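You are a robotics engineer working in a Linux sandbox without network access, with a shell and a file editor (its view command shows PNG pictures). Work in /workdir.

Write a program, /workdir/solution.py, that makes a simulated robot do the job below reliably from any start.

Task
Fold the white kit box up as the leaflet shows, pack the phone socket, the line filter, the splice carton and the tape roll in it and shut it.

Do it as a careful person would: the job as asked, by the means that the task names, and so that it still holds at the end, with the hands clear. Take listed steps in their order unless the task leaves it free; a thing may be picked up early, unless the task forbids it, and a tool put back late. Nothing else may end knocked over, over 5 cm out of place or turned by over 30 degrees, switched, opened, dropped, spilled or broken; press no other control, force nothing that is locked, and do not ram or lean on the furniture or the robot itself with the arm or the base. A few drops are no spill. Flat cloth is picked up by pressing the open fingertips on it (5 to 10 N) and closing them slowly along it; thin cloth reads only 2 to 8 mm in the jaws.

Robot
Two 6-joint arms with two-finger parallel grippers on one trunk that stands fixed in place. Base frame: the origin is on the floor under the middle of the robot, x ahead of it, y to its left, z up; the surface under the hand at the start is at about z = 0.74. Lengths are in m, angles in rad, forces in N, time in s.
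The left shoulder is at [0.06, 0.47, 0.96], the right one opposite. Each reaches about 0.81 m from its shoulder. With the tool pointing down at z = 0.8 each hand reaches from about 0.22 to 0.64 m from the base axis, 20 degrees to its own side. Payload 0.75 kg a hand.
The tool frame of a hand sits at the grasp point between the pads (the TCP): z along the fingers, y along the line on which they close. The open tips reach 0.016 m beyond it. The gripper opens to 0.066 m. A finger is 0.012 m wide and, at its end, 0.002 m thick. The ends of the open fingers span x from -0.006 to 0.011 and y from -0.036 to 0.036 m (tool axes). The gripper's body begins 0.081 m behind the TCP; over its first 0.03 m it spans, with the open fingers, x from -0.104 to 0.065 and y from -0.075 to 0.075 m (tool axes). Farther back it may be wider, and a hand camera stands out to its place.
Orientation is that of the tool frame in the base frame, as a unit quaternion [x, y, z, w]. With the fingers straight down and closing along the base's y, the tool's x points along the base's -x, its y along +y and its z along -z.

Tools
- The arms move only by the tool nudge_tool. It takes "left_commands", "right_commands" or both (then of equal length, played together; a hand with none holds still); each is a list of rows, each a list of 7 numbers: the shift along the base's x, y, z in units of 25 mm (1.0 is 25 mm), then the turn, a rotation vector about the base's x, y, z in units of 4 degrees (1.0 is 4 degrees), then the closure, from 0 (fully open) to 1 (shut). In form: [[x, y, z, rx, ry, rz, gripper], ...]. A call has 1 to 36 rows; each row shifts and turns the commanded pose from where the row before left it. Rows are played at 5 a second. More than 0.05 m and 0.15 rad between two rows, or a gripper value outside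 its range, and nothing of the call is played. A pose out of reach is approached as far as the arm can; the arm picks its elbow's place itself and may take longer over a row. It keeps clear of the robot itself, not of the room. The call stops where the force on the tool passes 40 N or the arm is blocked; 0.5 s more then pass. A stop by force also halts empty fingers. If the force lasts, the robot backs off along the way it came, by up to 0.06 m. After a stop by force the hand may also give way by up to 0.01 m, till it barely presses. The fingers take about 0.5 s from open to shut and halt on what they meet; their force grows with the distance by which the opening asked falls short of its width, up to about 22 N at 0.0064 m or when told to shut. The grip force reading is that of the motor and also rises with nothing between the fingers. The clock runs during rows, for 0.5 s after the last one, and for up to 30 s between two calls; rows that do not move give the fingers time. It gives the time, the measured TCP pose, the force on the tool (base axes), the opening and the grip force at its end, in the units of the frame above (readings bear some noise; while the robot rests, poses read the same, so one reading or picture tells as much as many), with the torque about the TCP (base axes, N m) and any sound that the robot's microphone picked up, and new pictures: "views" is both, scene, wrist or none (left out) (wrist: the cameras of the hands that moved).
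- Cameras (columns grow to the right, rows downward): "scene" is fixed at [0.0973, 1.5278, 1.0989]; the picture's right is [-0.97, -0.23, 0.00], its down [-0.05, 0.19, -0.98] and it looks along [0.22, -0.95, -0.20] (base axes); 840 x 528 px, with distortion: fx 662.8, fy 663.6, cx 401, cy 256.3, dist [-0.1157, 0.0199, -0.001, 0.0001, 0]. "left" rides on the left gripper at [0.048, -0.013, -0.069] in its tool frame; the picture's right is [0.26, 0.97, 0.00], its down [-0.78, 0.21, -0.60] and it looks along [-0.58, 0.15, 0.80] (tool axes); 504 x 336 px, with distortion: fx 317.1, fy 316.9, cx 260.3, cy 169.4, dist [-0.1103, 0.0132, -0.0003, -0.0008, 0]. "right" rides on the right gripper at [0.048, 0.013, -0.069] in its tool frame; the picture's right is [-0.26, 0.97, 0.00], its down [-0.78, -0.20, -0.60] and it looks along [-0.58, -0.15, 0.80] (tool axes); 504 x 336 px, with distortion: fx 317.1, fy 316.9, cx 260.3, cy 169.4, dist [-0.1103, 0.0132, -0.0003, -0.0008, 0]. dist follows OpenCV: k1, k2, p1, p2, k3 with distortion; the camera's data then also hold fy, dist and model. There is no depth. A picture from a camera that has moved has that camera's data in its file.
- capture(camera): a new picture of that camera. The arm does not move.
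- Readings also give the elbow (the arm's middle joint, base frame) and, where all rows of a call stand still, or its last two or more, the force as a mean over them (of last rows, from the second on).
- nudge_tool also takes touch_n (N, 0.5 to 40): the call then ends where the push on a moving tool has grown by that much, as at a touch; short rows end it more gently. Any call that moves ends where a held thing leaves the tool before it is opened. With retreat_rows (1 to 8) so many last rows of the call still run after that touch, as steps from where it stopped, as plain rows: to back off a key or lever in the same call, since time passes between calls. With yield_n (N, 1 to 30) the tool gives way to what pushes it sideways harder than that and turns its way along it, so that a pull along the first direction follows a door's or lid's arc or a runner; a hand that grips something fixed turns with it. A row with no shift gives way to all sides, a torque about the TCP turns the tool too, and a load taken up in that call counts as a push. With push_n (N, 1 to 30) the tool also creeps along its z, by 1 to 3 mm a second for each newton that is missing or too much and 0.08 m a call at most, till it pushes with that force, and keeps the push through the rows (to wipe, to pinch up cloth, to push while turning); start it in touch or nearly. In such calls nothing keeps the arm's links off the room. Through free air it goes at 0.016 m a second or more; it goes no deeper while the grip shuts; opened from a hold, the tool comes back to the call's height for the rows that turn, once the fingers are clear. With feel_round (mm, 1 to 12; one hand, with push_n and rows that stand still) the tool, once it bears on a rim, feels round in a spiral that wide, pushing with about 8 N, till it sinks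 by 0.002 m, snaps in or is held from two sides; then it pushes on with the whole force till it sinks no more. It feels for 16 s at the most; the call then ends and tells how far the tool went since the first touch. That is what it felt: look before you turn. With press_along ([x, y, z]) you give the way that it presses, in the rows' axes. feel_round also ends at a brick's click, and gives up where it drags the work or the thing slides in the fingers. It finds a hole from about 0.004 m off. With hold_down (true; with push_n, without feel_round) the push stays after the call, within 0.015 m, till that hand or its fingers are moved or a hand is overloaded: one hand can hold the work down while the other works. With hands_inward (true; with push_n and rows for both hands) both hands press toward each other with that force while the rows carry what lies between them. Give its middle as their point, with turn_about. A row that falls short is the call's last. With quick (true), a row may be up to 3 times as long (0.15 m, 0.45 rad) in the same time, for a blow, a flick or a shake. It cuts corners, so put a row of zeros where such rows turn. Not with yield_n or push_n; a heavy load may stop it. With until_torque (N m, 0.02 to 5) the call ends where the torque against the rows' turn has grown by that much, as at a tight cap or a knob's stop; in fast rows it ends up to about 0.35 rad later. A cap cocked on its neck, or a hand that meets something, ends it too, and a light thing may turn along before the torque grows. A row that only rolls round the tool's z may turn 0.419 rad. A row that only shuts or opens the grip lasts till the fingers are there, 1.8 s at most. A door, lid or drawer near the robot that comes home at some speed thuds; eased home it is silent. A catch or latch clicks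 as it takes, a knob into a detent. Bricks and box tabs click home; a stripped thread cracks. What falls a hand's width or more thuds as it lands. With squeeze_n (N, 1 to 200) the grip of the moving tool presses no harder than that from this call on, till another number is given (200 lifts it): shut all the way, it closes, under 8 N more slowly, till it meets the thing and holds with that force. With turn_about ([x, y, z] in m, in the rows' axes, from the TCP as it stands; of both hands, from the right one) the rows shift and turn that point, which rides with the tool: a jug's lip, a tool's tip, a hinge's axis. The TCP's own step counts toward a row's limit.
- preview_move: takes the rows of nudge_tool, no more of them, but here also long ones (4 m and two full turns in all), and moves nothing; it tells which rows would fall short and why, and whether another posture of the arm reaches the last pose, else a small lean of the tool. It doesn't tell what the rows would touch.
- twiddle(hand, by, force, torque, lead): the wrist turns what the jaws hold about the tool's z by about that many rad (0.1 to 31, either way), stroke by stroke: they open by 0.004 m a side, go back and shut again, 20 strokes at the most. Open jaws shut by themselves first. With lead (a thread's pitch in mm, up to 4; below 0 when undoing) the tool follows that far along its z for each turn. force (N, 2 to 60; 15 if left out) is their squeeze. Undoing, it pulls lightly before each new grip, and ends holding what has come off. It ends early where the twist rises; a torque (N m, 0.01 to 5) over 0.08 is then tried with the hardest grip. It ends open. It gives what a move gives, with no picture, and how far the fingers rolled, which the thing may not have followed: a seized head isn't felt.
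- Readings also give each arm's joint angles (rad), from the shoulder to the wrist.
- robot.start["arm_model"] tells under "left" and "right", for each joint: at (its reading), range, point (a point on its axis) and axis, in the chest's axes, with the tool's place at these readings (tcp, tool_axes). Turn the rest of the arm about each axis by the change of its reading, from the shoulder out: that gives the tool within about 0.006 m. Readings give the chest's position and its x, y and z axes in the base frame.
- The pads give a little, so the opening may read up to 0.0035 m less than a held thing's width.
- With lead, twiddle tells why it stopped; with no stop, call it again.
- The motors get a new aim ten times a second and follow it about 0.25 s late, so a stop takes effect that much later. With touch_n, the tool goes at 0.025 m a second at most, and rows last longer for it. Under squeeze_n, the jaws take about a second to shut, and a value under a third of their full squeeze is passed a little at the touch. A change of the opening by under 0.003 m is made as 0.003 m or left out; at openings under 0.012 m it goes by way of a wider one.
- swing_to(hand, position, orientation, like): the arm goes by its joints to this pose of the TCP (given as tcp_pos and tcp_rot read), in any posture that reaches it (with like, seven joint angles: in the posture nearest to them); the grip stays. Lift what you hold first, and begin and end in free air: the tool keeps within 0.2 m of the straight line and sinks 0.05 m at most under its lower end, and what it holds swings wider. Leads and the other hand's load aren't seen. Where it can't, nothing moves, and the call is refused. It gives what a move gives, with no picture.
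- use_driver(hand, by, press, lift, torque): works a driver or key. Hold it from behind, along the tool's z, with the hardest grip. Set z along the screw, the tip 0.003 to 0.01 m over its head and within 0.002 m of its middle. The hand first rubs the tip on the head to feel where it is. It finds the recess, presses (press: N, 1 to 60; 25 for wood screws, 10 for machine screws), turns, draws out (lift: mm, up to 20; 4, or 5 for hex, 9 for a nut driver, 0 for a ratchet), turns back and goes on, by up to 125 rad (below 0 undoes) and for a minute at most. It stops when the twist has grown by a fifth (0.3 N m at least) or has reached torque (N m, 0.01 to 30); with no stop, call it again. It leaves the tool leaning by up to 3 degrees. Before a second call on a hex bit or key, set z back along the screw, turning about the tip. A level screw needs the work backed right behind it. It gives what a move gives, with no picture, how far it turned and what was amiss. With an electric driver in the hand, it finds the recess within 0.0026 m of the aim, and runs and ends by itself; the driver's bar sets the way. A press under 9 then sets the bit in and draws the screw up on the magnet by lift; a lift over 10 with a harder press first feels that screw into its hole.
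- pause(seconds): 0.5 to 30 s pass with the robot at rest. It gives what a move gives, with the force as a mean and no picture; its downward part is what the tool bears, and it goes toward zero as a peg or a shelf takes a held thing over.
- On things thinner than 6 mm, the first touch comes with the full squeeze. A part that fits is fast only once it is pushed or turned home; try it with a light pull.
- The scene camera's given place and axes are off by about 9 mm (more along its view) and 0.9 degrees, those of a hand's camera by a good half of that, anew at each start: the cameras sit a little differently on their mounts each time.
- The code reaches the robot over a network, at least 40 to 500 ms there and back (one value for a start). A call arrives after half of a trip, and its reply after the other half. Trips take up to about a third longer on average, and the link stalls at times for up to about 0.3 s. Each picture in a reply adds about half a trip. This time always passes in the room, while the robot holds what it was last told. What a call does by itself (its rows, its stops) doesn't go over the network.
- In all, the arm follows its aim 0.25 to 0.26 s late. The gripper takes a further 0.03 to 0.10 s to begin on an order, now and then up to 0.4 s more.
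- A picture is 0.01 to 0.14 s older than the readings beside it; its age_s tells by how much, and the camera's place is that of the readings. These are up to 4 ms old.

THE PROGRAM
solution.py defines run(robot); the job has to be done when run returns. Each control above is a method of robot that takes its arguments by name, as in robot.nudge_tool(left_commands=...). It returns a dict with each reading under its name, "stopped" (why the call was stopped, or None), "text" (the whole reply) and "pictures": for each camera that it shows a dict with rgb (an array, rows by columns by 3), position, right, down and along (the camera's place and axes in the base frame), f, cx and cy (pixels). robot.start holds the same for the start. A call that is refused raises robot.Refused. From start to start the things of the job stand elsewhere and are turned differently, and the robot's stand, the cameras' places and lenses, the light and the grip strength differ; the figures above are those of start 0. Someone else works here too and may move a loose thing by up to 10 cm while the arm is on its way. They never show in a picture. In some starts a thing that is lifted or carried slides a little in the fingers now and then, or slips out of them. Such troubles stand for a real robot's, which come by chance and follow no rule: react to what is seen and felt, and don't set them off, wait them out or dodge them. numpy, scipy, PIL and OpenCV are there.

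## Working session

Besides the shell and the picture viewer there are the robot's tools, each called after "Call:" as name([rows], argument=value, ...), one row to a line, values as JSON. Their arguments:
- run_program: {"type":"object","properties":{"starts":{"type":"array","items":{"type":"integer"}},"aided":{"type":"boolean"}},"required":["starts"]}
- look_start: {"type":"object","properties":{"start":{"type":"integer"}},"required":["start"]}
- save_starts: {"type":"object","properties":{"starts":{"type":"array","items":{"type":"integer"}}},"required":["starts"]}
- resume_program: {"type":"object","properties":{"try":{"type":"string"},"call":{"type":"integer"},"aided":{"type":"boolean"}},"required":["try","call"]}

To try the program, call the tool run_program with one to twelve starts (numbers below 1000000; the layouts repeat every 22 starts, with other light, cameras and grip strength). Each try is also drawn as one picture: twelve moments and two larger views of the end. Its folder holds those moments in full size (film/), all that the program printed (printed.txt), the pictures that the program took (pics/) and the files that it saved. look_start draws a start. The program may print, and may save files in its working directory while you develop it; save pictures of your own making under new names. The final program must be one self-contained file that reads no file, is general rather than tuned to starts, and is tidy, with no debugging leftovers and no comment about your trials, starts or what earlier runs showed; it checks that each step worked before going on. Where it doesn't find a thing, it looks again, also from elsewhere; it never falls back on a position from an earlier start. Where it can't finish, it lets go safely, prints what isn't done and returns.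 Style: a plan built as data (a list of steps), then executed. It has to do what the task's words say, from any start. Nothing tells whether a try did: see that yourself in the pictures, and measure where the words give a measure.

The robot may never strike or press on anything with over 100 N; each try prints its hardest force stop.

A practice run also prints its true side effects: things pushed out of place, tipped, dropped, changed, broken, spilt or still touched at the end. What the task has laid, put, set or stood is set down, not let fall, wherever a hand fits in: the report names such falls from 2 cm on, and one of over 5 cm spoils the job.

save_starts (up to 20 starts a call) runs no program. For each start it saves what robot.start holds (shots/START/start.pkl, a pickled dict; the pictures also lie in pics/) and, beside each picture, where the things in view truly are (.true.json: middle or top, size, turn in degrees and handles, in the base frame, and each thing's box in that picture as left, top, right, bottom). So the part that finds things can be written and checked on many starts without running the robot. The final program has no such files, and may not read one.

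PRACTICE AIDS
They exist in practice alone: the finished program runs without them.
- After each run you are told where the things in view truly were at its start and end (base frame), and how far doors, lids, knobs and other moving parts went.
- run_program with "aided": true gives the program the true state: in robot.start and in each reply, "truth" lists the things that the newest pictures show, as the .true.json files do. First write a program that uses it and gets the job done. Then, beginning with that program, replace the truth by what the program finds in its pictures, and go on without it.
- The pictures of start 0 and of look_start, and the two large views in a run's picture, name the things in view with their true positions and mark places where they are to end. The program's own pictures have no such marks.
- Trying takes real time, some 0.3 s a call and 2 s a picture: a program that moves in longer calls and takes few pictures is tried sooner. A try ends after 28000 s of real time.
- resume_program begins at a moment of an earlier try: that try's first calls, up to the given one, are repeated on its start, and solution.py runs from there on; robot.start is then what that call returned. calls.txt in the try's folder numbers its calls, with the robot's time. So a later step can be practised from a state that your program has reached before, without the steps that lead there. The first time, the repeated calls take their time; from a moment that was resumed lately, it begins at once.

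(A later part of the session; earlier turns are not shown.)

Call:
resume_program(try="064_start117", call=139, aided=true)

```text
start 117: the program ran to its end; ended at 498 s after 7 calls; force stops 0; side effects: none; picture: runs/065_start117/film.png
truly, at the start (base frame, m): white kit box middle [0.514, 0.222, 0.741], turned -15.0 degrees; phone socket middle [0.405, -0.055, 0.752], turned -1.0 degrees; white kit box inside top [0.514, 0.223, 0.742], turned -15.0 degrees; line filter middle [0.351, 0.026, 0.751], turned -33.0 degrees; splice carton middle [0.514, -0.051, 0.752], turned -98.0 degrees; tape roll middle [0.598, -0.104, 0.749], turned 145.0 degrees; white kit box left side middle [0.401, 0.253, 0.741], turned to -0.0 degrees (shut 90.0, open 0.0); white kit box left front ear middle [0.369, 0.136, 0.741], turned to 0.0 degrees (shut 90.0, open 0.0); white kit box left back ear middle [0.433, 0.369, 0.741], turned to -0.0 degrees (shut 90.0, open 0.0); white kit box front wall middle [0.482, 0.106, 0.741], turned to 0.0 degrees (shut 90.0, open 0.0); white kit box wall top middle [0.474, 0.078, 0.741], turned to -0.0 degrees (shut 90.0, open 0.0); white kit box inner wall middle [0.467, 0.051, 0.741], turned to -0.0 degrees (shut 90.0, open 0.0); white kit box back wall middle [0.546, 0.338, 0.741], turned to -0.1 degrees (shut 90.0, open 0.0); white kit box right side middle [0.627, 0.191, 0.741], turned to -0.0 degrees (shut 90.0, open 0.0); white kit box right front ear middle [0.594, 0.074, 0.741], turned to 0.0 degrees (shut 90.0, open 0.0); white kit box left lid wing middle [0.473, 0.484, 0.741], turned to 0.0 degrees (shut 90.0, open 0.0)
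truly, at the end (base frame, m): white kit box middle [0.384, 0.173, 0.741], turned 2.0 degrees; phone socket middle [0.458, 0.64, 0.752], turned 1.0 degrees; white kit box inside top [0.384, 0.174, 0.742], turned 2.0 degrees; line filter middle [0.352, 0.639, 0.751], turned -31.0 degrees; splice carton middle [0.396, 0.728, 0.752], turned -97.0 degrees; tape roll middle [0.598, -0.104, 0.749], turned 145.0 degrees; white kit box right side middle [0.498, 0.177, 0.752], turned to 24.9 degrees (shut 90.0, open 0.0); white kit box right back ear middle [0.494, 0.297, 0.752], turned to 0.2 degrees (shut 90.0, open 0.0); white kit box right front ear middle [0.502, 0.056, 0.752], turned to 0.2 degrees (shut 90.0, open 0.0); white kit box back wall middle [0.38, 0.294, 0.741], turned to 0.0 degrees (shut 90.0, open 0.0); white kit box front wall middle [0.388, 0.053, 0.741], turned to 0.1 degrees (shut 90.0, open 0.0); white kit box wall top middle [0.389, 0.024, 0.741], turned to -0.1 degrees (shut 90.0, open 0.0); white kit box left side middle [0.284, 0.17, 0.766], turned to 70.7 degrees (shut 90.0, open 0.0); white kit box inner wall middle [0.389, -0.004, 0.741], turned to -0.1 degrees (shut 90.0, open 0.0); white kit box left back ear middle [0.28, 0.29, 0.765], turned to -1.1 degrees (shut 90.0, open 0.0); white kit box left front ear middle [0.288, 0.049, 0.765], turned to -1.0 degrees (shut 90.0, open 0.0)
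truly, parts that move: white kit box left side turns from 90 (shut) to 0 (open) degrees: -0 at the start, -0 to 132.8 on the way, 70.7 at the end; white kit box left front ear turns from 90 (shut) to 0 (open) degrees: 0 at the start, -1.2 to 0.3 on the way, -1 at the end; white kit box left back ear turns from 90 (shut) to 0 (open) degrees: -0 at the start, -1.2 to 0.2 on the way, -1.1 at the end; white kit box front wall turns from 90 (shut) to 0 (open) degrees: 0 at the start, -0.2 to 0.3 on the way, 0.1 at the end; white kit box wall top turns from 90 (shut) to 0 (open) degrees: -0 at the start, -0.2 to -0 on the way, -0.1 at the end; white kit box inner wall turns from 90 (shut) to 0 (open) degrees: -0 at the start, -0.1 to -0 on the way, -0.1 at the end; white kit box back wall turns from 90 (shut) to 0 (open) degrees: -0.1 at the start, -3.2 to 0.3 on the way, 0 at the end; white kit box right side turns from 90 (shut) to 0 (open) degrees: -0 at the start, -0 to 56.4 on the way, 24.9 at the end
```

```bash
cd /workdir; cat runs/065_start117/out.txt | cut -c1-200; cat runs/065_start117/trace.txt | cut -c1-170; python3 - <<'EOF'
import glob,cv2,numpy as np
f=sorted(glob.glob('/workdir/runs/065_start117/pics/*_left.png'))[-3:]; print(f)
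cv2.imwrite('/workdir/v/a.png',np.hstack([cv2.imread(x) for x in f]))
EOF
```

```text
# 0 experiment c139 t479
down 141 tilt 5 [385.0, 173.0, 753.0] LS71 RS25 miss [1.4, -0.6, 1.3] F [-2.3, 4.1, 3.6]
plain 142 tilt 7 [384.0, 175.0, 773.0] LS71 RS25 BW-3 miss [-0.1, 1.9, -0.6] F [5.2, -4.7, -7.0]
after pitch 144 tilt 0 [384.0, 173.0, 741.0] LS71 RS25 miss [-0.9, -1.1, -0.1] F [-3.6, 5.6, 12.4]
pitch 145 tilt 0 [384.0, 173.0, 741.0] LS71 RS25 miss [-0.9, 1.5, 0.0] F [4.0, -5.2, -5.9]
FREE
real 24 sim 498.3 | LS71 RS25
c140 t480 swing:361 experiment:2154 l[105,12,62]e[-2,1,-6] w65.9/66 g0 F3 | 28.4,2.3,1.6 tilt61 LS71 RS25 BW-3
c141 t484 experiment:2165 work:2121 l[101,13,28]e[1,-1,1] w65.9/66 g0 F6 | -7.8,3.1,1.2 tilt5 LS71 RS25
c142 t486 test:2162 experiment:2166 l[100,15,45]e[0,2,-1] w65.9/66 g0 F10 | -9.0,5.0,1.6 tilt7 LS71 RS25 BW-3
c143 t488 test:2164 experiment:2166 l[100,13,24]e[0,0,0] w65.3/66 g0 F12 | -9.0,3.1,1.2 LS71 RS25
c144 t494 experiment:2168 work:2121 l[99,12,24]e[-1,-1,0] w65.0/66 g0 F14 | -9.0,3.1,1.2 LS71 RS25
c145 t497 test:2162 experiment:2177 l[99,15,46]e[-1,2,0] w65.9/66 g0 F9 | -9.0,3.6,1.2 LS71 RS25
c146 t498 test:2163 experiment:2177 l[101,13,105]e[1,0,1] w65.9/66 g0 F5 | -9.0,3.6,1.2 LS71 RS25
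['/workdir/runs/065_start117/pics/179_left.png', '/workdir/runs/065_start117/pics/180_left.png', '/workdir/runs/065_start117/pics/183_left.png']
```

View /workdir/v/a.png

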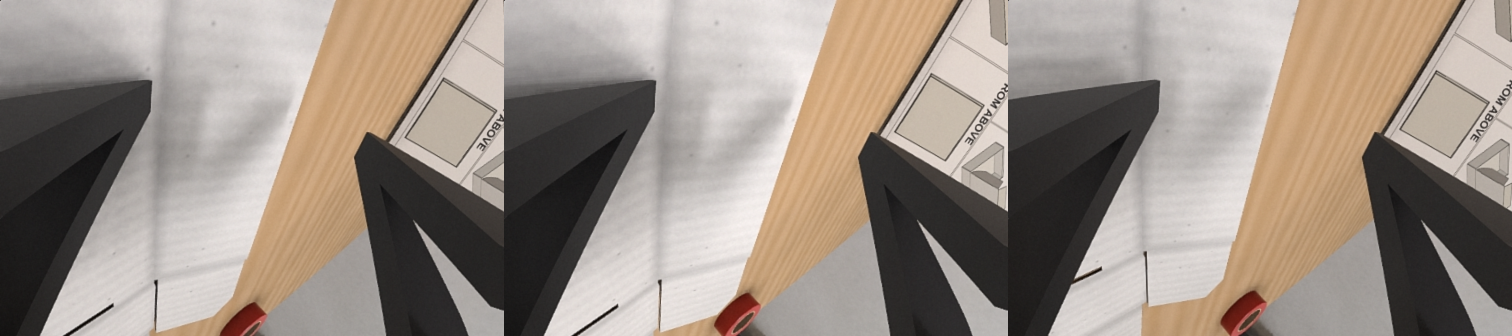

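```bash
cd /workdir && sed -n 150,262p src/b_vision.py; grep -n "def bare_bench" -A16 src/b_vision.py; grep -n "def take" -A14 src/b_vision.py
```

```text
def square(size):
    return np.ones((size, size), np.uint8)


def broad(mask, size):
    """The parts of a mask that are at least this many cells wide."""
    return cv2.morphologyEx(np.uint8(mask), cv2.MORPH_OPEN, square(size)) > 0


class Picture:
    """A hand camera's picture, the pose from which it was taken, and how card-like each pixel is."""

    def __init__(self, shot, arm):
        self.rgb, self.q = np.asarray(shot["rgb"]), arm.q.copy()
        self.focal, self.centre = np.array([shot["f"], shot.get("fy", shot["f"])]), np.array([shot["cx"], shot["cy"]])
        self.dist = np.array(shot.get("dist", np.zeros(5)), float)
        axes = Rotation.from_matrix(np.array([shot["right"], shot["down"], shot["along"]]).T).as_matrix()
        self.pose = pose(np.array(shot["position"]) * 1000, axes)
        self.mount = inv(arm.reported) @ self.pose
        self.smooth = cv2.GaussianBlur(self.rgb.astype(np.float32), (0, 0), .7)
        red, _, blue = cv2.split(cv2.GaussianBlur(self.smooth, (0, 0), .8) + 1)
        self.level = np.percentile(red, 85)
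        self.black = np.maximum(red, blue) < .36 * self.level
        self.dark = cv2.dilate(cv2.erode(np.uint8(self.black), square(5)), square(13))
        self.tint, self.blue = blue / red, np.ascontiguousarray(self.smooth[..., 2])
        lines = cv2.dilate(cv2.morphologyEx(self.blue, cv2.MORPH_BLACKHAT, square(7)), square(3))
        self.thin_lines = np.clip(lines / (.14 * self.level), 0, 1)

    def judge(self, card_tint, bench_tint):
        self.card = np.clip((self.tint - bench_tint) / (card_tint - bench_tint) * 2 - .5, 0, 1).astype(np.float32)
        self.card[self.smooth.max(2) < 60] = 0
        self.paleness, self.bench_tint = np.float32(self.blue - bench_tint * self.smooth[..., 0]), bench_tint

    def project(self, points, T=None):
        T = self.pose if T is None else T
        c = (points - T[:3, 3]) @ T[:3, :3]
        xy = c[..., :2] / np.maximum(c[..., 2:], 1)
        x, y, k = xy[..., 0], xy[..., 1], self.dist
        r2 = np.minimum(x * x + y * y, 2.5)
        radial = 1 + k[0] * r2 + k[1] * r2 * r2
        bent = np.stack([x * radial + 2 * k[2] * x * y + k[3] * (r2 + 2 * x * x),
                         y * radial + k[2] * (r2 + 2 * y * y) + 2 * k[3] * x * y], -1)
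        return bent * self.focal + self.centre

    def shows(self, pixels, border=4):
        size = np.array(self.rgb.shape[1::-1])
        return ((pixels > border) & (pixels < size - 1 - border)).all(-1)


def sample(image, pixels):
    if not pixels.size:
        return np.zeros(pixels.shape[:-1])
    flat = np.float32(np.clip(pixels, -1e4, 1e4)).reshape(len(pixels), -1, 2)
    return cv2.remap(image, flat, None, cv2.INTER_LINEAR, borderMode=cv2.BORDER_REPLICATE).reshape(pixels.shape[:-1])


def peaks(values, steps, least):
    """For each row of values, where among these half-pixel steps its peak lies; NaN if it has none this high."""
    i, each = np.clip(values.argmax(1), 1, len(steps) - 2), np.arange(len(values))
    a, b, c = values[each, i - 1], values[each, i], values[each, i + 1]
    return np.where((b > least) & (b >= a) & (b >= c), steps[i] + .5 * np.clip(.5 * (a - c) / (a - 2 * b + c - 1e-6), -1, 1), np.nan)


def find_edges(image, pixels, normals, reach, contrast):
    """The strongest fall in brightness along each normal: where it is, and whether there is one."""
    steps = np.arange(-reach - 1.5, reach + 1.6, .5)
    values = sample(image, pixels[:, None] + normals[:, None] * steps[:, None])
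    offsets = peaks(values[:, :-4] - values[:, 4:], steps[2:-2], contrast)
    return pixels + normals * np.nan_to_num(offsets)[:, None], ~np.isnan(offsets)


def image_normals(picture, points, along, outward, T=None):
    pixels = picture.project(points, T)
    d = picture.project(points + along, T) - pixels
    normals = d[:, ::-1] * [1, -1] / (norm(d, axis=1, keepdims=True) + 1e-9)
    return pixels, normals * np.sign(((picture.project(points + outward, T) - pixels) * normals).sum(1))[:, None]


Edges = namedtuple("Edges", "index depths points pixels normals outline")


def box_edges(picture, box, T=None, cuts=False):
    """The rim points where bright card ends against the bench, and with cuts also those where it ends at a cut edge or gap.

    The outer faces of standing panels take on the bench's colour and do not count as bright.
    """
    eye = (picture.pose if T is None else T)[:3, 3]
    outer, bright = box.faces(eye)
    depths = CARD * (outer & bright)[RIM_OWNER]
    points, along, outward = box.rim(depths)
    sight = (points - eye) / norm(points - eye, axis=1, keepdims=True)
    aside = np.cross(along, sight)
    width = norm(aside, axis=1) + 1e-9
    aside *= (np.sign((aside * outward).sum(1)) * np.where(bright[RIM_OWNER], 1, -1) / width)[:, None]
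    panels, shares = box.seen_through(eye, points + np.array([-2.5, 0, 1, 3.2])[:, None, None] * aside)
    outline = (panels[2:] < 0).all(0) & (RIM_CUT | (depths > 0))
    cut = RIM_CUT & ((outward * sight).sum(1) < -.6) & ((shares[1] > .996) | (panels[1] == RIM_OWNER))
    cut |= (RIM_PANEL == "lid") & (depths > 0) & (panels[0] == RIM_OWNER)
    keep = (panels[0] >= 0) & bright[panels[0]] & (width > .45) & (outline | cut & cuts)
    pixels, normals = image_normals(picture, points[keep], along[keep], aside[keep], T)
    return Edges(np.flatnonzero(keep), depths, points[keep], pixels, normals, outline[keep])


def in_sight(picture, pixels):
    return picture.shows(pixels) & (sample(picture.hidden, pixels) == 0)


def search_box(pictures, box, shift, spin, stride, leave_out=()):
    """Slide and turn the box's outline over the pictures; the best place and its score."""
    grid, angles = np.arange(-shift, shift + 1e-6, stride), np.linspace(-spin, spin, 2 * int(spin * 2.2 / stride) + 1)
    shifts = np.array([(x, y, 0) for x in grid for y in grid])
    middle, scores = carry(box.frame, EY * 80), np.zeros((len(angles), len(shifts)))
    for picture in pictures:
475:def bare_bench(picture):
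476-    """Where on the grid the picture shows nothing but the bench."""
477-    pixels = picture.project(GRID + EZ * BENCH)
478-    return broad(in_sight(picture, pixels) & (np.abs(sample(picture.tint, pixels) / picture.bench_tint - 1) < .15), 3)
479-
480-
481-# ---------------------------------------------------------------- calibration
482-
483-# Three edges of a finger (tool axes, y from its inner face), each with a point beside it on the finger.
484-FINGER_EDGES = np.array([[(8.11, 2.16, 15.26), (16.07, 19.76, -25)], [(8.11, 0, 15.26), (-1.64, 0, 15.26)],
485-                         [(-1.64, 0, 15.26), (-16.43, 4.04, -25)]])
486-# Spreads of the joint offsets and of the errors of the camera's mount, the arm's base and the tool.
487-SPREADS = np.r_[.015, .015, .015, .06, .04, .05, [5] * 3, [.007] * 3, [8] * 3, [.012] * 3, .4, .4, .8, [.001] * 3]
488-
489-
490-def finger_samples():
491-    points, along, outward = [], [], []
519:    def take(self):
520-        """The picture of the last move, or a new one."""
521-        name = self.arm.name
522-        shot = self.rig.reply.get("pictures", {}).pop(name, None) or self.rig.robot.capture(camera=name)["pictures"][name]
523-        picture = self.last = Picture(shot, self.arm)
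524-        picture.pose = self.pose_at(picture.q)
525-        picture.fingers = picture.dark if self.hidden is None else self.hidden
526-        picture.hidden = picture.dark | picture.fingers
527-        picture.judge(*(self.tints or self.guess_tints(picture)))
528-        return picture
529-
530-    @staticmethod
531-    def guess_tints(picture):
532-        tints = picture.tint[picture.smooth[..., 0] >= np.percentile(picture.smooth[..., 0], 40)]
533-        card, bench = np.percentile(tints, [97, 25])
```

```bash
cd /workdir && cat m.sh && wc -l src/*.py && cat src/d_strokes.py
```

```text
cd /workdir; cat src/[a-m]_*.py src/z_dev.py "$@" > solution.py; python3 -m py_compile solution.py
   375 src/a_motion.py
   642 src/b_vision.py
   224 src/c_setup.py
   208 src/d_strokes.py
   288 src/e_fold.py
   219 src/f_pack.py
    56 src/g_plan.py
     3 src/x1.py
     6 src/x10.py
    23 src/x11.py
    33 src/x12.py
    11 src/x2.py
    17 src/x3.py
    48 src/x4.py
    62 src/x5.py
    12 src/x6.py
    81 src/x7.py
    77 src/x8.py
    11 src/x9.py
   135 src/z_dev.py
  2531 total


# ---------------------------------------------------------------- creasing

# Where on its crease each panel is worked (box axes), and how far the panel reaches from there.
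CREASES = {"left side": ((-91, 10), 51.9), "right side": ((91, 10), 51.9), "inner wall": ((0, -149), 53.1),
           "left lid wing": ((-87.5, 255), 45.1), "right lid wing": ((87.5, 255), 45.1), "lid flap": ((0, 328.7), 44.7)}
KEPT, ELASTIC = .587, 12.4    # a fold springs back to KEPT * (its largest angle - ELASTIC)
STANDING = 37                 # from this angle on, a panel is pushed over rather than lifted
# The places in front of the robot where the arms reach all that they have to.
CREASING_PLACE, FOLDING_PLACE = Box(392, 165, 0), Box(388, 135, 0)
CLOSELY, ROUGHLY = (8, 10, 3), (20, 22, 7)    # how near to such a place the box is brought: x, y, turn

# Ways to hold on to a panel's edge: squeeze, the anchor's press and inward draw, and whether to halt half way.
Manner = namedtuple("Manner", "squeeze press draw halts")
MANNERS = [Manner(6, 20, 2, True), Manner(5, 21, 0, False)]


def rest_after(angle):
    return max(0, KEPT * (angle - ELASTIC))


class Crease:
    """Strokes of one hand that fold a panel up from the bench.

    The inner fingertip, the anchor, holds the card down beside the crease. The outer finger takes
    the panel's edge, and the hand rolls about the anchor.
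    """

    def __init__(self, job, arm, name, rest):
        self.rig, self.arm, self.rest = job.rig, arm, rest
        point, self.length = CREASES[name]
        self.inset = min(OPEN - self.length * cosd(rest) - 3.2, 22) if rest < STANDING else min(OPEN - self.gap(0, rest, 0) - 7, self.length)
        self.outward = job.box.frame[:3, :3] @ PANELS[name].outward

        def merit(way):
            self.sense, self.pitch, self.top, shift = way
            self.hinge = carry(job.box.frame, np.r_[point, 0] + EY * shift)
            poses = [self.pose(0, OPEN, 75), self.pose(-1, OPEN)] + [self.pose(roll, 50) for roll in np.linspace(0, self.top, 7)]
            room = self.room = arm.room(poses) if clear_of_body(pose(self.outward * (self.inset - 7)) @ self.pose(0, OPEN)) else -1
            spin = abs(arm.joints_for(poses[0])[5] - arm.q[5]) if room > 0 else 0
            return min(room, .28) + 4 * min(room, .08) - .003 * (abs(self.pitch) + spin) - .005 * (self.pitch > 0) - .0004 * shift + .024 * self.top
        tops, shifts = (36,) if name == "inner wall" else (45, 39), (0, 30, 60) if name == "left side" else (0,)
        merit(max(product((1, -1), (0, -12, 12, -20, 20, -28), tops, shifts), key=merit))
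        self.press = np.interp(norm((self.hinge - arm.shoulder)[:2]), [250, 450], [11, 14])

    def anchor_point(self, width):
        return TIP - [TIP_WIDTH / 2 * np.sign(self.pitch), self.sense * (width / 2 + TIP_THICKNESS), 0]

    def pose(self, roll, width, up=0):
        c, s = cosd(roll), sind(roll)
        R = tool_axes(self.outward * s - EZ * c, self.sense * (self.outward * c + EZ * s)) @ turn(EY, self.pitch)
        anchor = self.hinge - self.outward * (self.inset + TIP_THICKNESS) + EZ * (up + .5)
        return pose(anchor - R @ self.anchor_point(width), R)

    def measured_inset(self):
        return (self.hinge - carry(self.arm.true_pose(), self.anchor_point(self.arm.opening))) @ self.outward - TIP_THICKNESS

    def gap(self, inset, angle, roll):
        """The opening at which the outer finger holds the panel at this angle, by its edge or with the tip."""
        depth = self.length * sind(angle - roll) - inset * sind(roll)
        by_edge = inset * cosd(roll) + self.length * cosd(angle - roll) + CARD / 2 * sind(angle - roll) - RECESS * max(depth, 0)
        return max(by_edge, (inset * sind(angle) + CARD) / sind(angle - roll)) if angle - roll > 80 else by_edge

    def move(self, *vias, **options):
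        return self.rig.move(self.arm, *vias, **options)

    def seat(self, roll, width, press):
        self.rig.travel(self.arm, self.pose(0, OPEN, 75), OPEN, squeeze_n=FULL_SQUEEZE)
        self.move(Via(self.pose(roll, width, 4), width), Via())
        self.rig.settle(self.arm, 1.2)
        self.move(Via(self.pose(roll, width), rows=1), Via(force=-EZ * press, rows=2))

    def lift(self, manner):
        """Take the panel by its edge and roll it up. Returns the angle at which it should rest."""
        rest, L = self.rest, self.length
        flat, reach, seated = rest < 4, L * cosd(rest), self.inset
        width, plant = seated + reach + 3, np.interp(rest, [0, 4, 10], [-1.4, -1, .3])
        force = lambda roll: -EZ * np.interp(roll, [15, 40], [manner.press, self.press]) - self.outward * manner.draw
        self.seat(plant, width, manner.press)
        self.move(Via(self.pose(plant, width - 3), width - 10, force(0), 2), Via(rows=4), squeeze_n=5)
        inset = np.clip(self.arm.opening - reach, 1, seated + 4)
        self.inset = np.clip(self.measured_inset(), seated - 3, seated + 1)
        angle_at = lambda roll: roll + np.degrees(np.arcsin(np.clip(sind(rest) + inset * sind(roll) / L, 0, 1)))
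        rolls = np.r_[0, 1, 2.5, 4.5, 7, 10, 13, 16:self.top - 1:3.5, self.top] if flat else np.r_[2, 5:self.top - 1:4, self.top]
        slack = 0
        width_at = lambda roll: self.gap(inset, angle_at(roll), roll) + slack
        for stage in np.split(rolls, [np.searchsorted(rolls, 23.1)] if flat and manner.halts else []):
            done = self.move(*[Via(self.pose(roll, width_at(roll)), width_at(roll) - 8, force(roll), 1) for roll in stage],
                             squeeze_n=manner.squeeze + (stage[-1] < 25), may_stop=True)
            slack += self.arm.opening - width_at(stage[-1])
            if not done or self.arm.squeeze < 1.5:
                break
        self.release()
        return rest_after(angle_at(self.top))

    def release(self):
        """Let the panel spring back and rise clear of it. The anchor draws back from the crease, where it could jam."""
        T, width = self.arm.true_pose(), self.arm.opening
        opened = pose(T[:3, 1] * self.sense * (OPEN - width) / 2 - self.outward * 4) @ T
        self.move(Via(width=width + 1, rows=1), Via(pose(-self.outward) @ T, force=-EZ * 6, rows=1))
        self.move(Via(opened, OPEN, rows=int((OPEN - width) / 3.3) + 1), Via(pose(EZ * 4) @ opened, force=EZ * 0, rows=2),
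                  pose(EZ * 15 + self.outward * 8) @ opened, self.pose(0, OPEN, 70), squeeze_n=FULL_SQUEEZE)

    def fold(self, goal):
        """Push a panel that stands well up past the upright, the further the further in the anchor fits. Returns as lift does."""
        rest, inset = self.rest, self.inset
        goal = min(goal, np.interp(inset, [15, 30, 42], [128, 140, 175]))
        assist = np.degrees(np.arcsin(np.clip((sind(44) - sind(rest)) * self.length / inset, sind(2), sind(24))))
        freed = assist + np.degrees(np.arcsin(min(1, sind(rest) + inset * sind(assist) / self.length)))
        roll_at = lambda angle: np.clip(angle - 78, np.interp(angle, [rest, freed, freed + 30], [2, assist, 2]), self.top)
        width_at = lambda angle: self.gap(inset, angle, roll_at(angle))
        angles = [rest]
        for angle in np.arange(rest, goal, .25):
            if width_at(angles[-1]) - width_at(angle) > 2.9 or abs(roll_at(angle) - roll_at(angles[-1])) > 3.9:
                angles.append(angle)
        force = lambda angle: -EZ * np.interp(roll_at(angle), [20, 45], [20, 17]) - self.outward * 2
        at = lambda angle: self.pose(roll_at(angle), width_at(angle))
        self.seat(2, width_at(rest) + 7, 20)
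        rising = [Via(at(a), width_at(a), force(a), 1) for a in angles + [goal]]
        upright = np.searchsorted(angles, 85)
        done = self.move(Via(at(rest), width_at(rest), force(rest), 3), *rising[1:upright], squeeze_n=8, may_stop=True)
        stuck = not done or self.arm.opening > self.arm.width + 16
        if stuck or not self.move(*rising[upright:], Via(), squeeze_n=FULL_SQUEEZE, may_stop=True):
            self.release()
            return rest
        back = [goal] + [a for a in angles[::-2] if a > 80]
        self.move(*[Via(at(a), width_at(late), -EZ * 10, 1) for late, a in zip(back, back[1:])], Via(rows=1))
        width = min(self.gap(inset, rest_after(goal), 2) + 14, OPEN)
        self.move(Via(self.pose(2, width), width - 4, -EZ * 6, 3), Via(self.pose(2, width, 4), width, EZ * 0, 1), self.pose(0, width, 70))
        return rest_after(goal)


def pitched(arm, lean):
    """Box axes of a tool that closes across the box and leans toward its arm's own side, its camera below."""
    return leaning(arm.side * EX, 0, -lean)


def corner(point, R, side):
    """The pose that puts the fingertips' lower (1) or upper (-1) corners at this point."""
    return placed(np.asarray(point, float) - R[:, 0] * side * TIP_WIDTH / 2, R)


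@contextmanager
def holding(job, arm, point, lean, force, width=40):
    """Hold the box down with both fingertips while the other hand works; then take both hands off."""
    rig, T = job.rig, job.box.frame @ corner(point, pitched(arm, lean), 1)
    up = pose(EZ * (100 - point[2]))
    job.park(job.other(arm))
    rig.travel(arm, up @ T, width, squeeze_n=FULL_SQUEEZE)
    job.touch()
    rig.move(arm, pose(EZ * 4) @ T, Via())
    rig.settle(arm)
    rig.move(arm, Via(T, rows=1), Via(force=-EZ * force, rows=3))
    yield job.other(arm)
    job.park(job.other(arm))
    rig.move(arm, Via(force=EZ * 0, rows=2), up @ arm.true_pose(arm.aim))


def drag_nearer(job):
    """Press the fingertips on the blank's floor and draw it a little toward the creasing place."""
    arm, point = job.left, [-40, 70, .5]
    goal = job.box.toward(CREASING_PLACE, 1)
    way = carry(goal.frame, point) - carry(job.box.frame, point)
    shift = way * min(1, 60 / (norm(way) + 1))
    lean = arm.easiest((10, 25, 35, 0), lambda lean: [job.box.frame @ corner(point, pitched(arm, lean), 1)])
    with holding(job, arm, point, lean, 11):
        job.rig.move(arm, Via(force=shift / 15 - EZ * 11, rows=1), pose(shift) @ arm.true_pose(arm.aim), Via(rows=2), step=12)
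        job.box = job.box.but(*shift[:2] * .85)


def slide_box(job, goal):
    """Pinch the standing left side and slide the box to its goal."""
    rig, arm, box, grip = job.rig, job.left, job.box, [-92, 0, 18]
    frames = [box.toward(goal, share).frame for share in np.linspace(0, 1, 7)]
    hands = [f(leaning(EX, 0, pitch)) for pitch in (0, 12, -12, 24, -24, 36, -36) for f in (np.array, flipped)]
    hold = placed(grip, arm.easiest(hands, lambda R: [frame @ placed(grip, R) for frame in frames[::3]]))
    rig.travel(arm, pose(EZ * 70) @ box.frame @ hold, 60, squeeze_n=FULL_SQUEEZE)
    job.touch()
    rig.move(arm, box.frame @ hold, Via())
    rig.move(arm, Via(width=0, rows=4), Via(rows=2))
    job.box = box.toward(goal, 1)
    rig.move(arm, *[pose(EZ * 2) @ frame @ hold for frame in frames], goal.frame @ hold, Via(), step=12, spin=.05)
    rig.settle(arm)
    rig.move(arm, Via(width=56, rows=4), pose(EZ * 70) @ goal.frame @ hold)


def bring_to(job, place, within=CLOSELY):
    job.look()
    if (np.abs([job.box.x - place.x, job.box.y - place.y, job.box.yaw - place.yaw]) < within).all():
        return True
    slide_box(job, place)


def crease(job, name, enough, over, place=CREASING_PLACE):
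    """Work a panel with the left hand till it rests at this angle, at this place or wherever the blank lies. A fold goes no further than over."""
    panels = ["wall top"] if name == "inner wall" else [name]
    rest = job.angle(*panels)
    if rest >= enough:
        return True
    if not place or bring_to(job, place, ROUGHLY):
        stroke = Crease(job, job.left, name, max(rest, 0))
        if stroke.room < (.04 if place else max(.2 - .02 * job.attempt, .04)):
            return slide_box(job, place) if place else drag_nearer(job)
        job.touch(*panels)
        if rest >= STANDING and name.endswith("side"):
            job.touch(*family(name)[1:], between=(-40, 8))
        job.assume({panels[0]: stroke.lift(MANNERS[job.attempt % 2]) if rest < STANDING else stroke.fold(over)})
```

```bash
cd /workdir && cat src/x12.py && cat fake.py | head -120
```

```text
RESUME = (64, 139)
def experiment(job):
    rig, arm = job.rig, job.left; L = rig.robot
    for a in rig.arms.values(): a.resync(); a.width = a.opening
    old = pickle.load(open('/workdir/runs/064_start117/log.pkl', 'rb')); now = L.start
    arm.read(old[138][2]); T0, w0 = arm.true_pose(), arm.opening; arm.read(now)
    rig.swing(arm, arm.true_pose(), arm.q)
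    out = job.box.frame[:3, 0]; along = job.box.frame[:3, 1]
    sense = np.sign(T0[:3, 1] @ out); T = pose(T0[:3, 1] * sense * (OPEN - w0) / 2) @ T0
    anchor = carry(T, TIP - [0, sense * (OPEN / 2 + 2), 0])
    about = lambda axis, a, U=T: pose(anchor - turn(axis, a) @ anchor, turn(axis, a)) @ U
    def state(name):
        th = L.truth; say(name, call_no(job), 'tilt', th.get('box', {}).get('tilt'), r1(np.array(th['box']['centre']) * 1000), angles_text(th), 'miss', r1(arm.miss()), 'F', r1(arm.felt)); return th['box']['centre'][2]
    def test(name):
        rig.move(arm, Via(pose(EZ * 4) @ T, force=EZ * 0, rows=2), pose(EZ * 22) @ T, Via(), views='wrist', may_stop=True); job.cameras[arm].take()
        if state(name) < .7435: rig.move(arm, pose(EZ * 80) @ T); say('FREE'); raise KeyboardInterrupt
        rig.move(arm, pose(EZ * 2) @ T, Via(), Via(T, force=-EZ * 6, rows=2))
    rig.move(arm, pose(EZ * 60) @ T, pose(EZ * 3) @ T, Via(), views='wrist'); job.cameras[arm].take(); state('down')
    test('plain')
    for trick in TRICKS:
        if trick == 'pitch': rig.move(arm, *[Via(about(out, a), force=-EZ * 10, rows=4) for a in (12, -12, 12, -12, 0)], may_stop=True)
        if trick == 'roll': rig.move(arm, *[Via(about(along, a), force=-EZ * 10, rows=4) for a in (-12, 0)], may_stop=True)
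        if trick == 'in': rig.move(arm, Via(force=-EZ * 16, rows=2), Via(pose(-out * 14) @ T, rows=5), Via(rows=2), may_stop=True)
        if trick == 'along': rig.move(arm, Via(force=-EZ * 16, rows=2), Via(pose(along * 14) @ T, rows=5), Via(pose(-along * 14) @ T, rows=8), may_stop=True)
        if trick == 'two':
            r = job.right; U = job.box.frame @ corner([55, -80, .5], pitched(r, 45), 1)
            rig.travel(r, pose(EZ * 90) @ U, 8); rig.move(r, pose(EZ * 4) @ U, Via(), Via(U, rows=1), Via(force=-EZ * 20, rows=3))
            rig.move(arm, Via(pose(EZ * 4) @ T, force=EZ * 0, rows=2), pose(EZ * 22) @ T, Via(), step=4, may_stop=True); state('pulled')
            rig.move(r, Via(force=EZ * 0, rows=2), pose(EZ * 90) @ U)
        state('after ' + trick); test(trick)
    raise KeyboardInterrupt
TRICKS = ['pitch', 'roll', 'in', 'along', 'two']
PLAN[:] = [Step('experiment', experiment, (), 1)]
# kinematic dry run without pictures: python3 fake.py START   (runs solution.py in /tmp/fSTART)
import sys,os,pickle,json,glob
os.environ['START']=sys.argv[1]; os.environ['FAKE']='1'; D_=f'/tmp/f{sys.argv[1]}'; os.makedirs(D_,exist_ok=True); os.chdir(D_); exec(compile(open(os.environ.get('SOL','/workdir/solution.py')).read(),'/workdir/solution.py','exec'))
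TRUE={}
for f in glob.glob(f'/workdir/shots/{START%22}/pics/*.true.json'):
    t=json.load(open(f)); TRUE.update({x['name']:x for x in (t['things'] if isinstance(t,dict) else t)})
WORLD={n:Item(n,TRUE[n]['centre'][0]*1000,TRUE[n]['centre'][1]*1000,TRUE[n]['yaw']) for n in SIZES if n in TRUE}
HID=pickle.load(open('/workdir/runs/033_start14/cal.pkl','rb'))['cams']
def frames():
    f=sys._getframe(1)
    while f: yield f; f=f.f_back
class Fake:
    Refused=type('Refused',(Exception,),{})
    def __init__(s):
        s.d=pickle.load(open(f'/workdir/shots/{START%22}/start.pkl','rb')); s.arm={h:Arm(h,s.d) for h in SIDE}; s.q={h:a.q for h,a in s.arm.items()}; s.T={h:a.forward(a.q) for h,a in s.arm.items()}
        s.shot=s.d.pop('pictures'); s.t=0; s.S={h:200 for h in SIDE}; s.start=dict(s.rep(),pictures=s.shot)
    def rep(s,pics=(),text=''):
        d=dict(s.d,text=text,stopped=None,time_s=s.t)
        for h in SIDE: T=s.arm[h].forward(s.q[h]); d[h+'_tcp_pos']=T[:3,3]/1000; d[h+'_tcp_rot']=Rotation.from_matrix(T[:3,:3]).as_quat(); d[h+'_joint angles']=np.insert(s.q[h],2,0)
        d['pictures']={h:s.shot[h] for h in pics}; return d
    def capture(s,camera): return dict(pictures={camera:s.shot[camera]})
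    def swing_to(s,hand,position,orientation,like): s.q[hand]=np.delete(like,2); s.T[hand]=s.arm[hand].forward(s.q[hand]); s.t+=2; return s.rep()
    def nudge_tool(s,**k):
        moved=[h for h in SIDE if h+'_commands' in k]; F={f.f_code.co_name:f for f in frames()}; who=[n for n in F if n not in('nudge_tool','g','call','play','move','travel')][:2]
        for h in moved:
            a=s.arm[h]; Q=[s.q[h]]; s.S[h]=k.get('squeeze_n',s.S[h]); mine=JOB.rig.arms[h]; low=9e9; near=9e9
            for r in k[h+'_commands']:
                r=np.array(r); T=s.T[h]; T=s.T[h]=pose(T[:3,3]+r[:3]*25,expr(np.radians(r[3:6]*4))@T[:3,:3]); q=a.inverse(T,Q[-1]); assert q is not None,'out of reach'; Q.append(q)
                w=min(66,66*(1-r[6])+8*(s.S[h]<100))
                if 'transfer' in F and w<30: w=F['transfer'].f_locals['move'].span
                s.d[h+'_opening']=w/1000; s.d[h+'_gripper_force']=min(s.S[h],22); tips=carry(T,TIP)
                if tips[2]<830: near=min(near,carry(T,-EZ*130)[0],tips[0]-10)
            s.q[h]=mine.aim.copy(); Q=np.array(Q); v=np.abs(np.diff(Q,axis=0)).max(); m=np.abs(Q[:,4]).min()
            if v>.3 or m<.1 or k.get('quick') or near<205: say(f'   ~ {who} {h} n{len(Q)-1} maxstep {v:.2f} min q4 {m:.2f} near {min(near,999):.0f}',k.get('quick',''))
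        s.t+=.2*len(k[moved[0]+'_commands'])+.8
        if 'transfer' in F and 'down' in F['transfer'].f_locals: m=F['transfer'].f_locals['move']; WORLD[m.goal.name]=m.goal
        return s.rep(moved if k.get('views') else (),'heard: click, click' if 'click_tabs' in F else '')
def _add(c,picture,box,slack): c.views.append((picture,0,0)); c.tints=(.96,.6); return True
def _adj(c,box,free): c.misfits=[]; return box
def _ff(c): c.hidden=HID[c.arm.name][3]
Camera.add_view,Camera.adjust,Camera.find_fingers=_add,_adj,_ff
b=TRUE['white kit box']
def find_blank(job): return Box(b['centre'][0]*1000,b['centre'][1]*1000,b['yaw'])
def locate_box(pictures,box,loose):
    free=Freedom(box,loose); d=free.doubts(sum(free.promise(p) for p in pictures)).max()
    say(f'  d{d:.1f}' + '+' * (len(pictures) - 1), *[AB[n] for n in loose]) if d>1.1 or len(pictures)>1 else 0
    return Fit(box.but(angles={'wall top':min(box.angles['wall top'],8)} if 'wall top' in loose and len(loose)==1 else {}),1,1,d)
def find_item(p,name,known=None):
    if name not in WORLD: return None,0
    px=p.project(WORLD[name].points()); return WORLD[name],(p.shows(px)&(sample(p.fingers,px)==0)).mean()*.7
def bare_bench(p):
    px=p.project(GRID+EZ*BENCH); return p.shows(px)&(sample(p.fingers,px)==0)&(GRID[...,0]>280)&(GRID[...,0]<600)&(GRID[...,1]>-400)
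Job.note_item=_note
run(Fake()); print(''.join(l[:170].rstrip()+'\n' for l in open('out.txt')))
```

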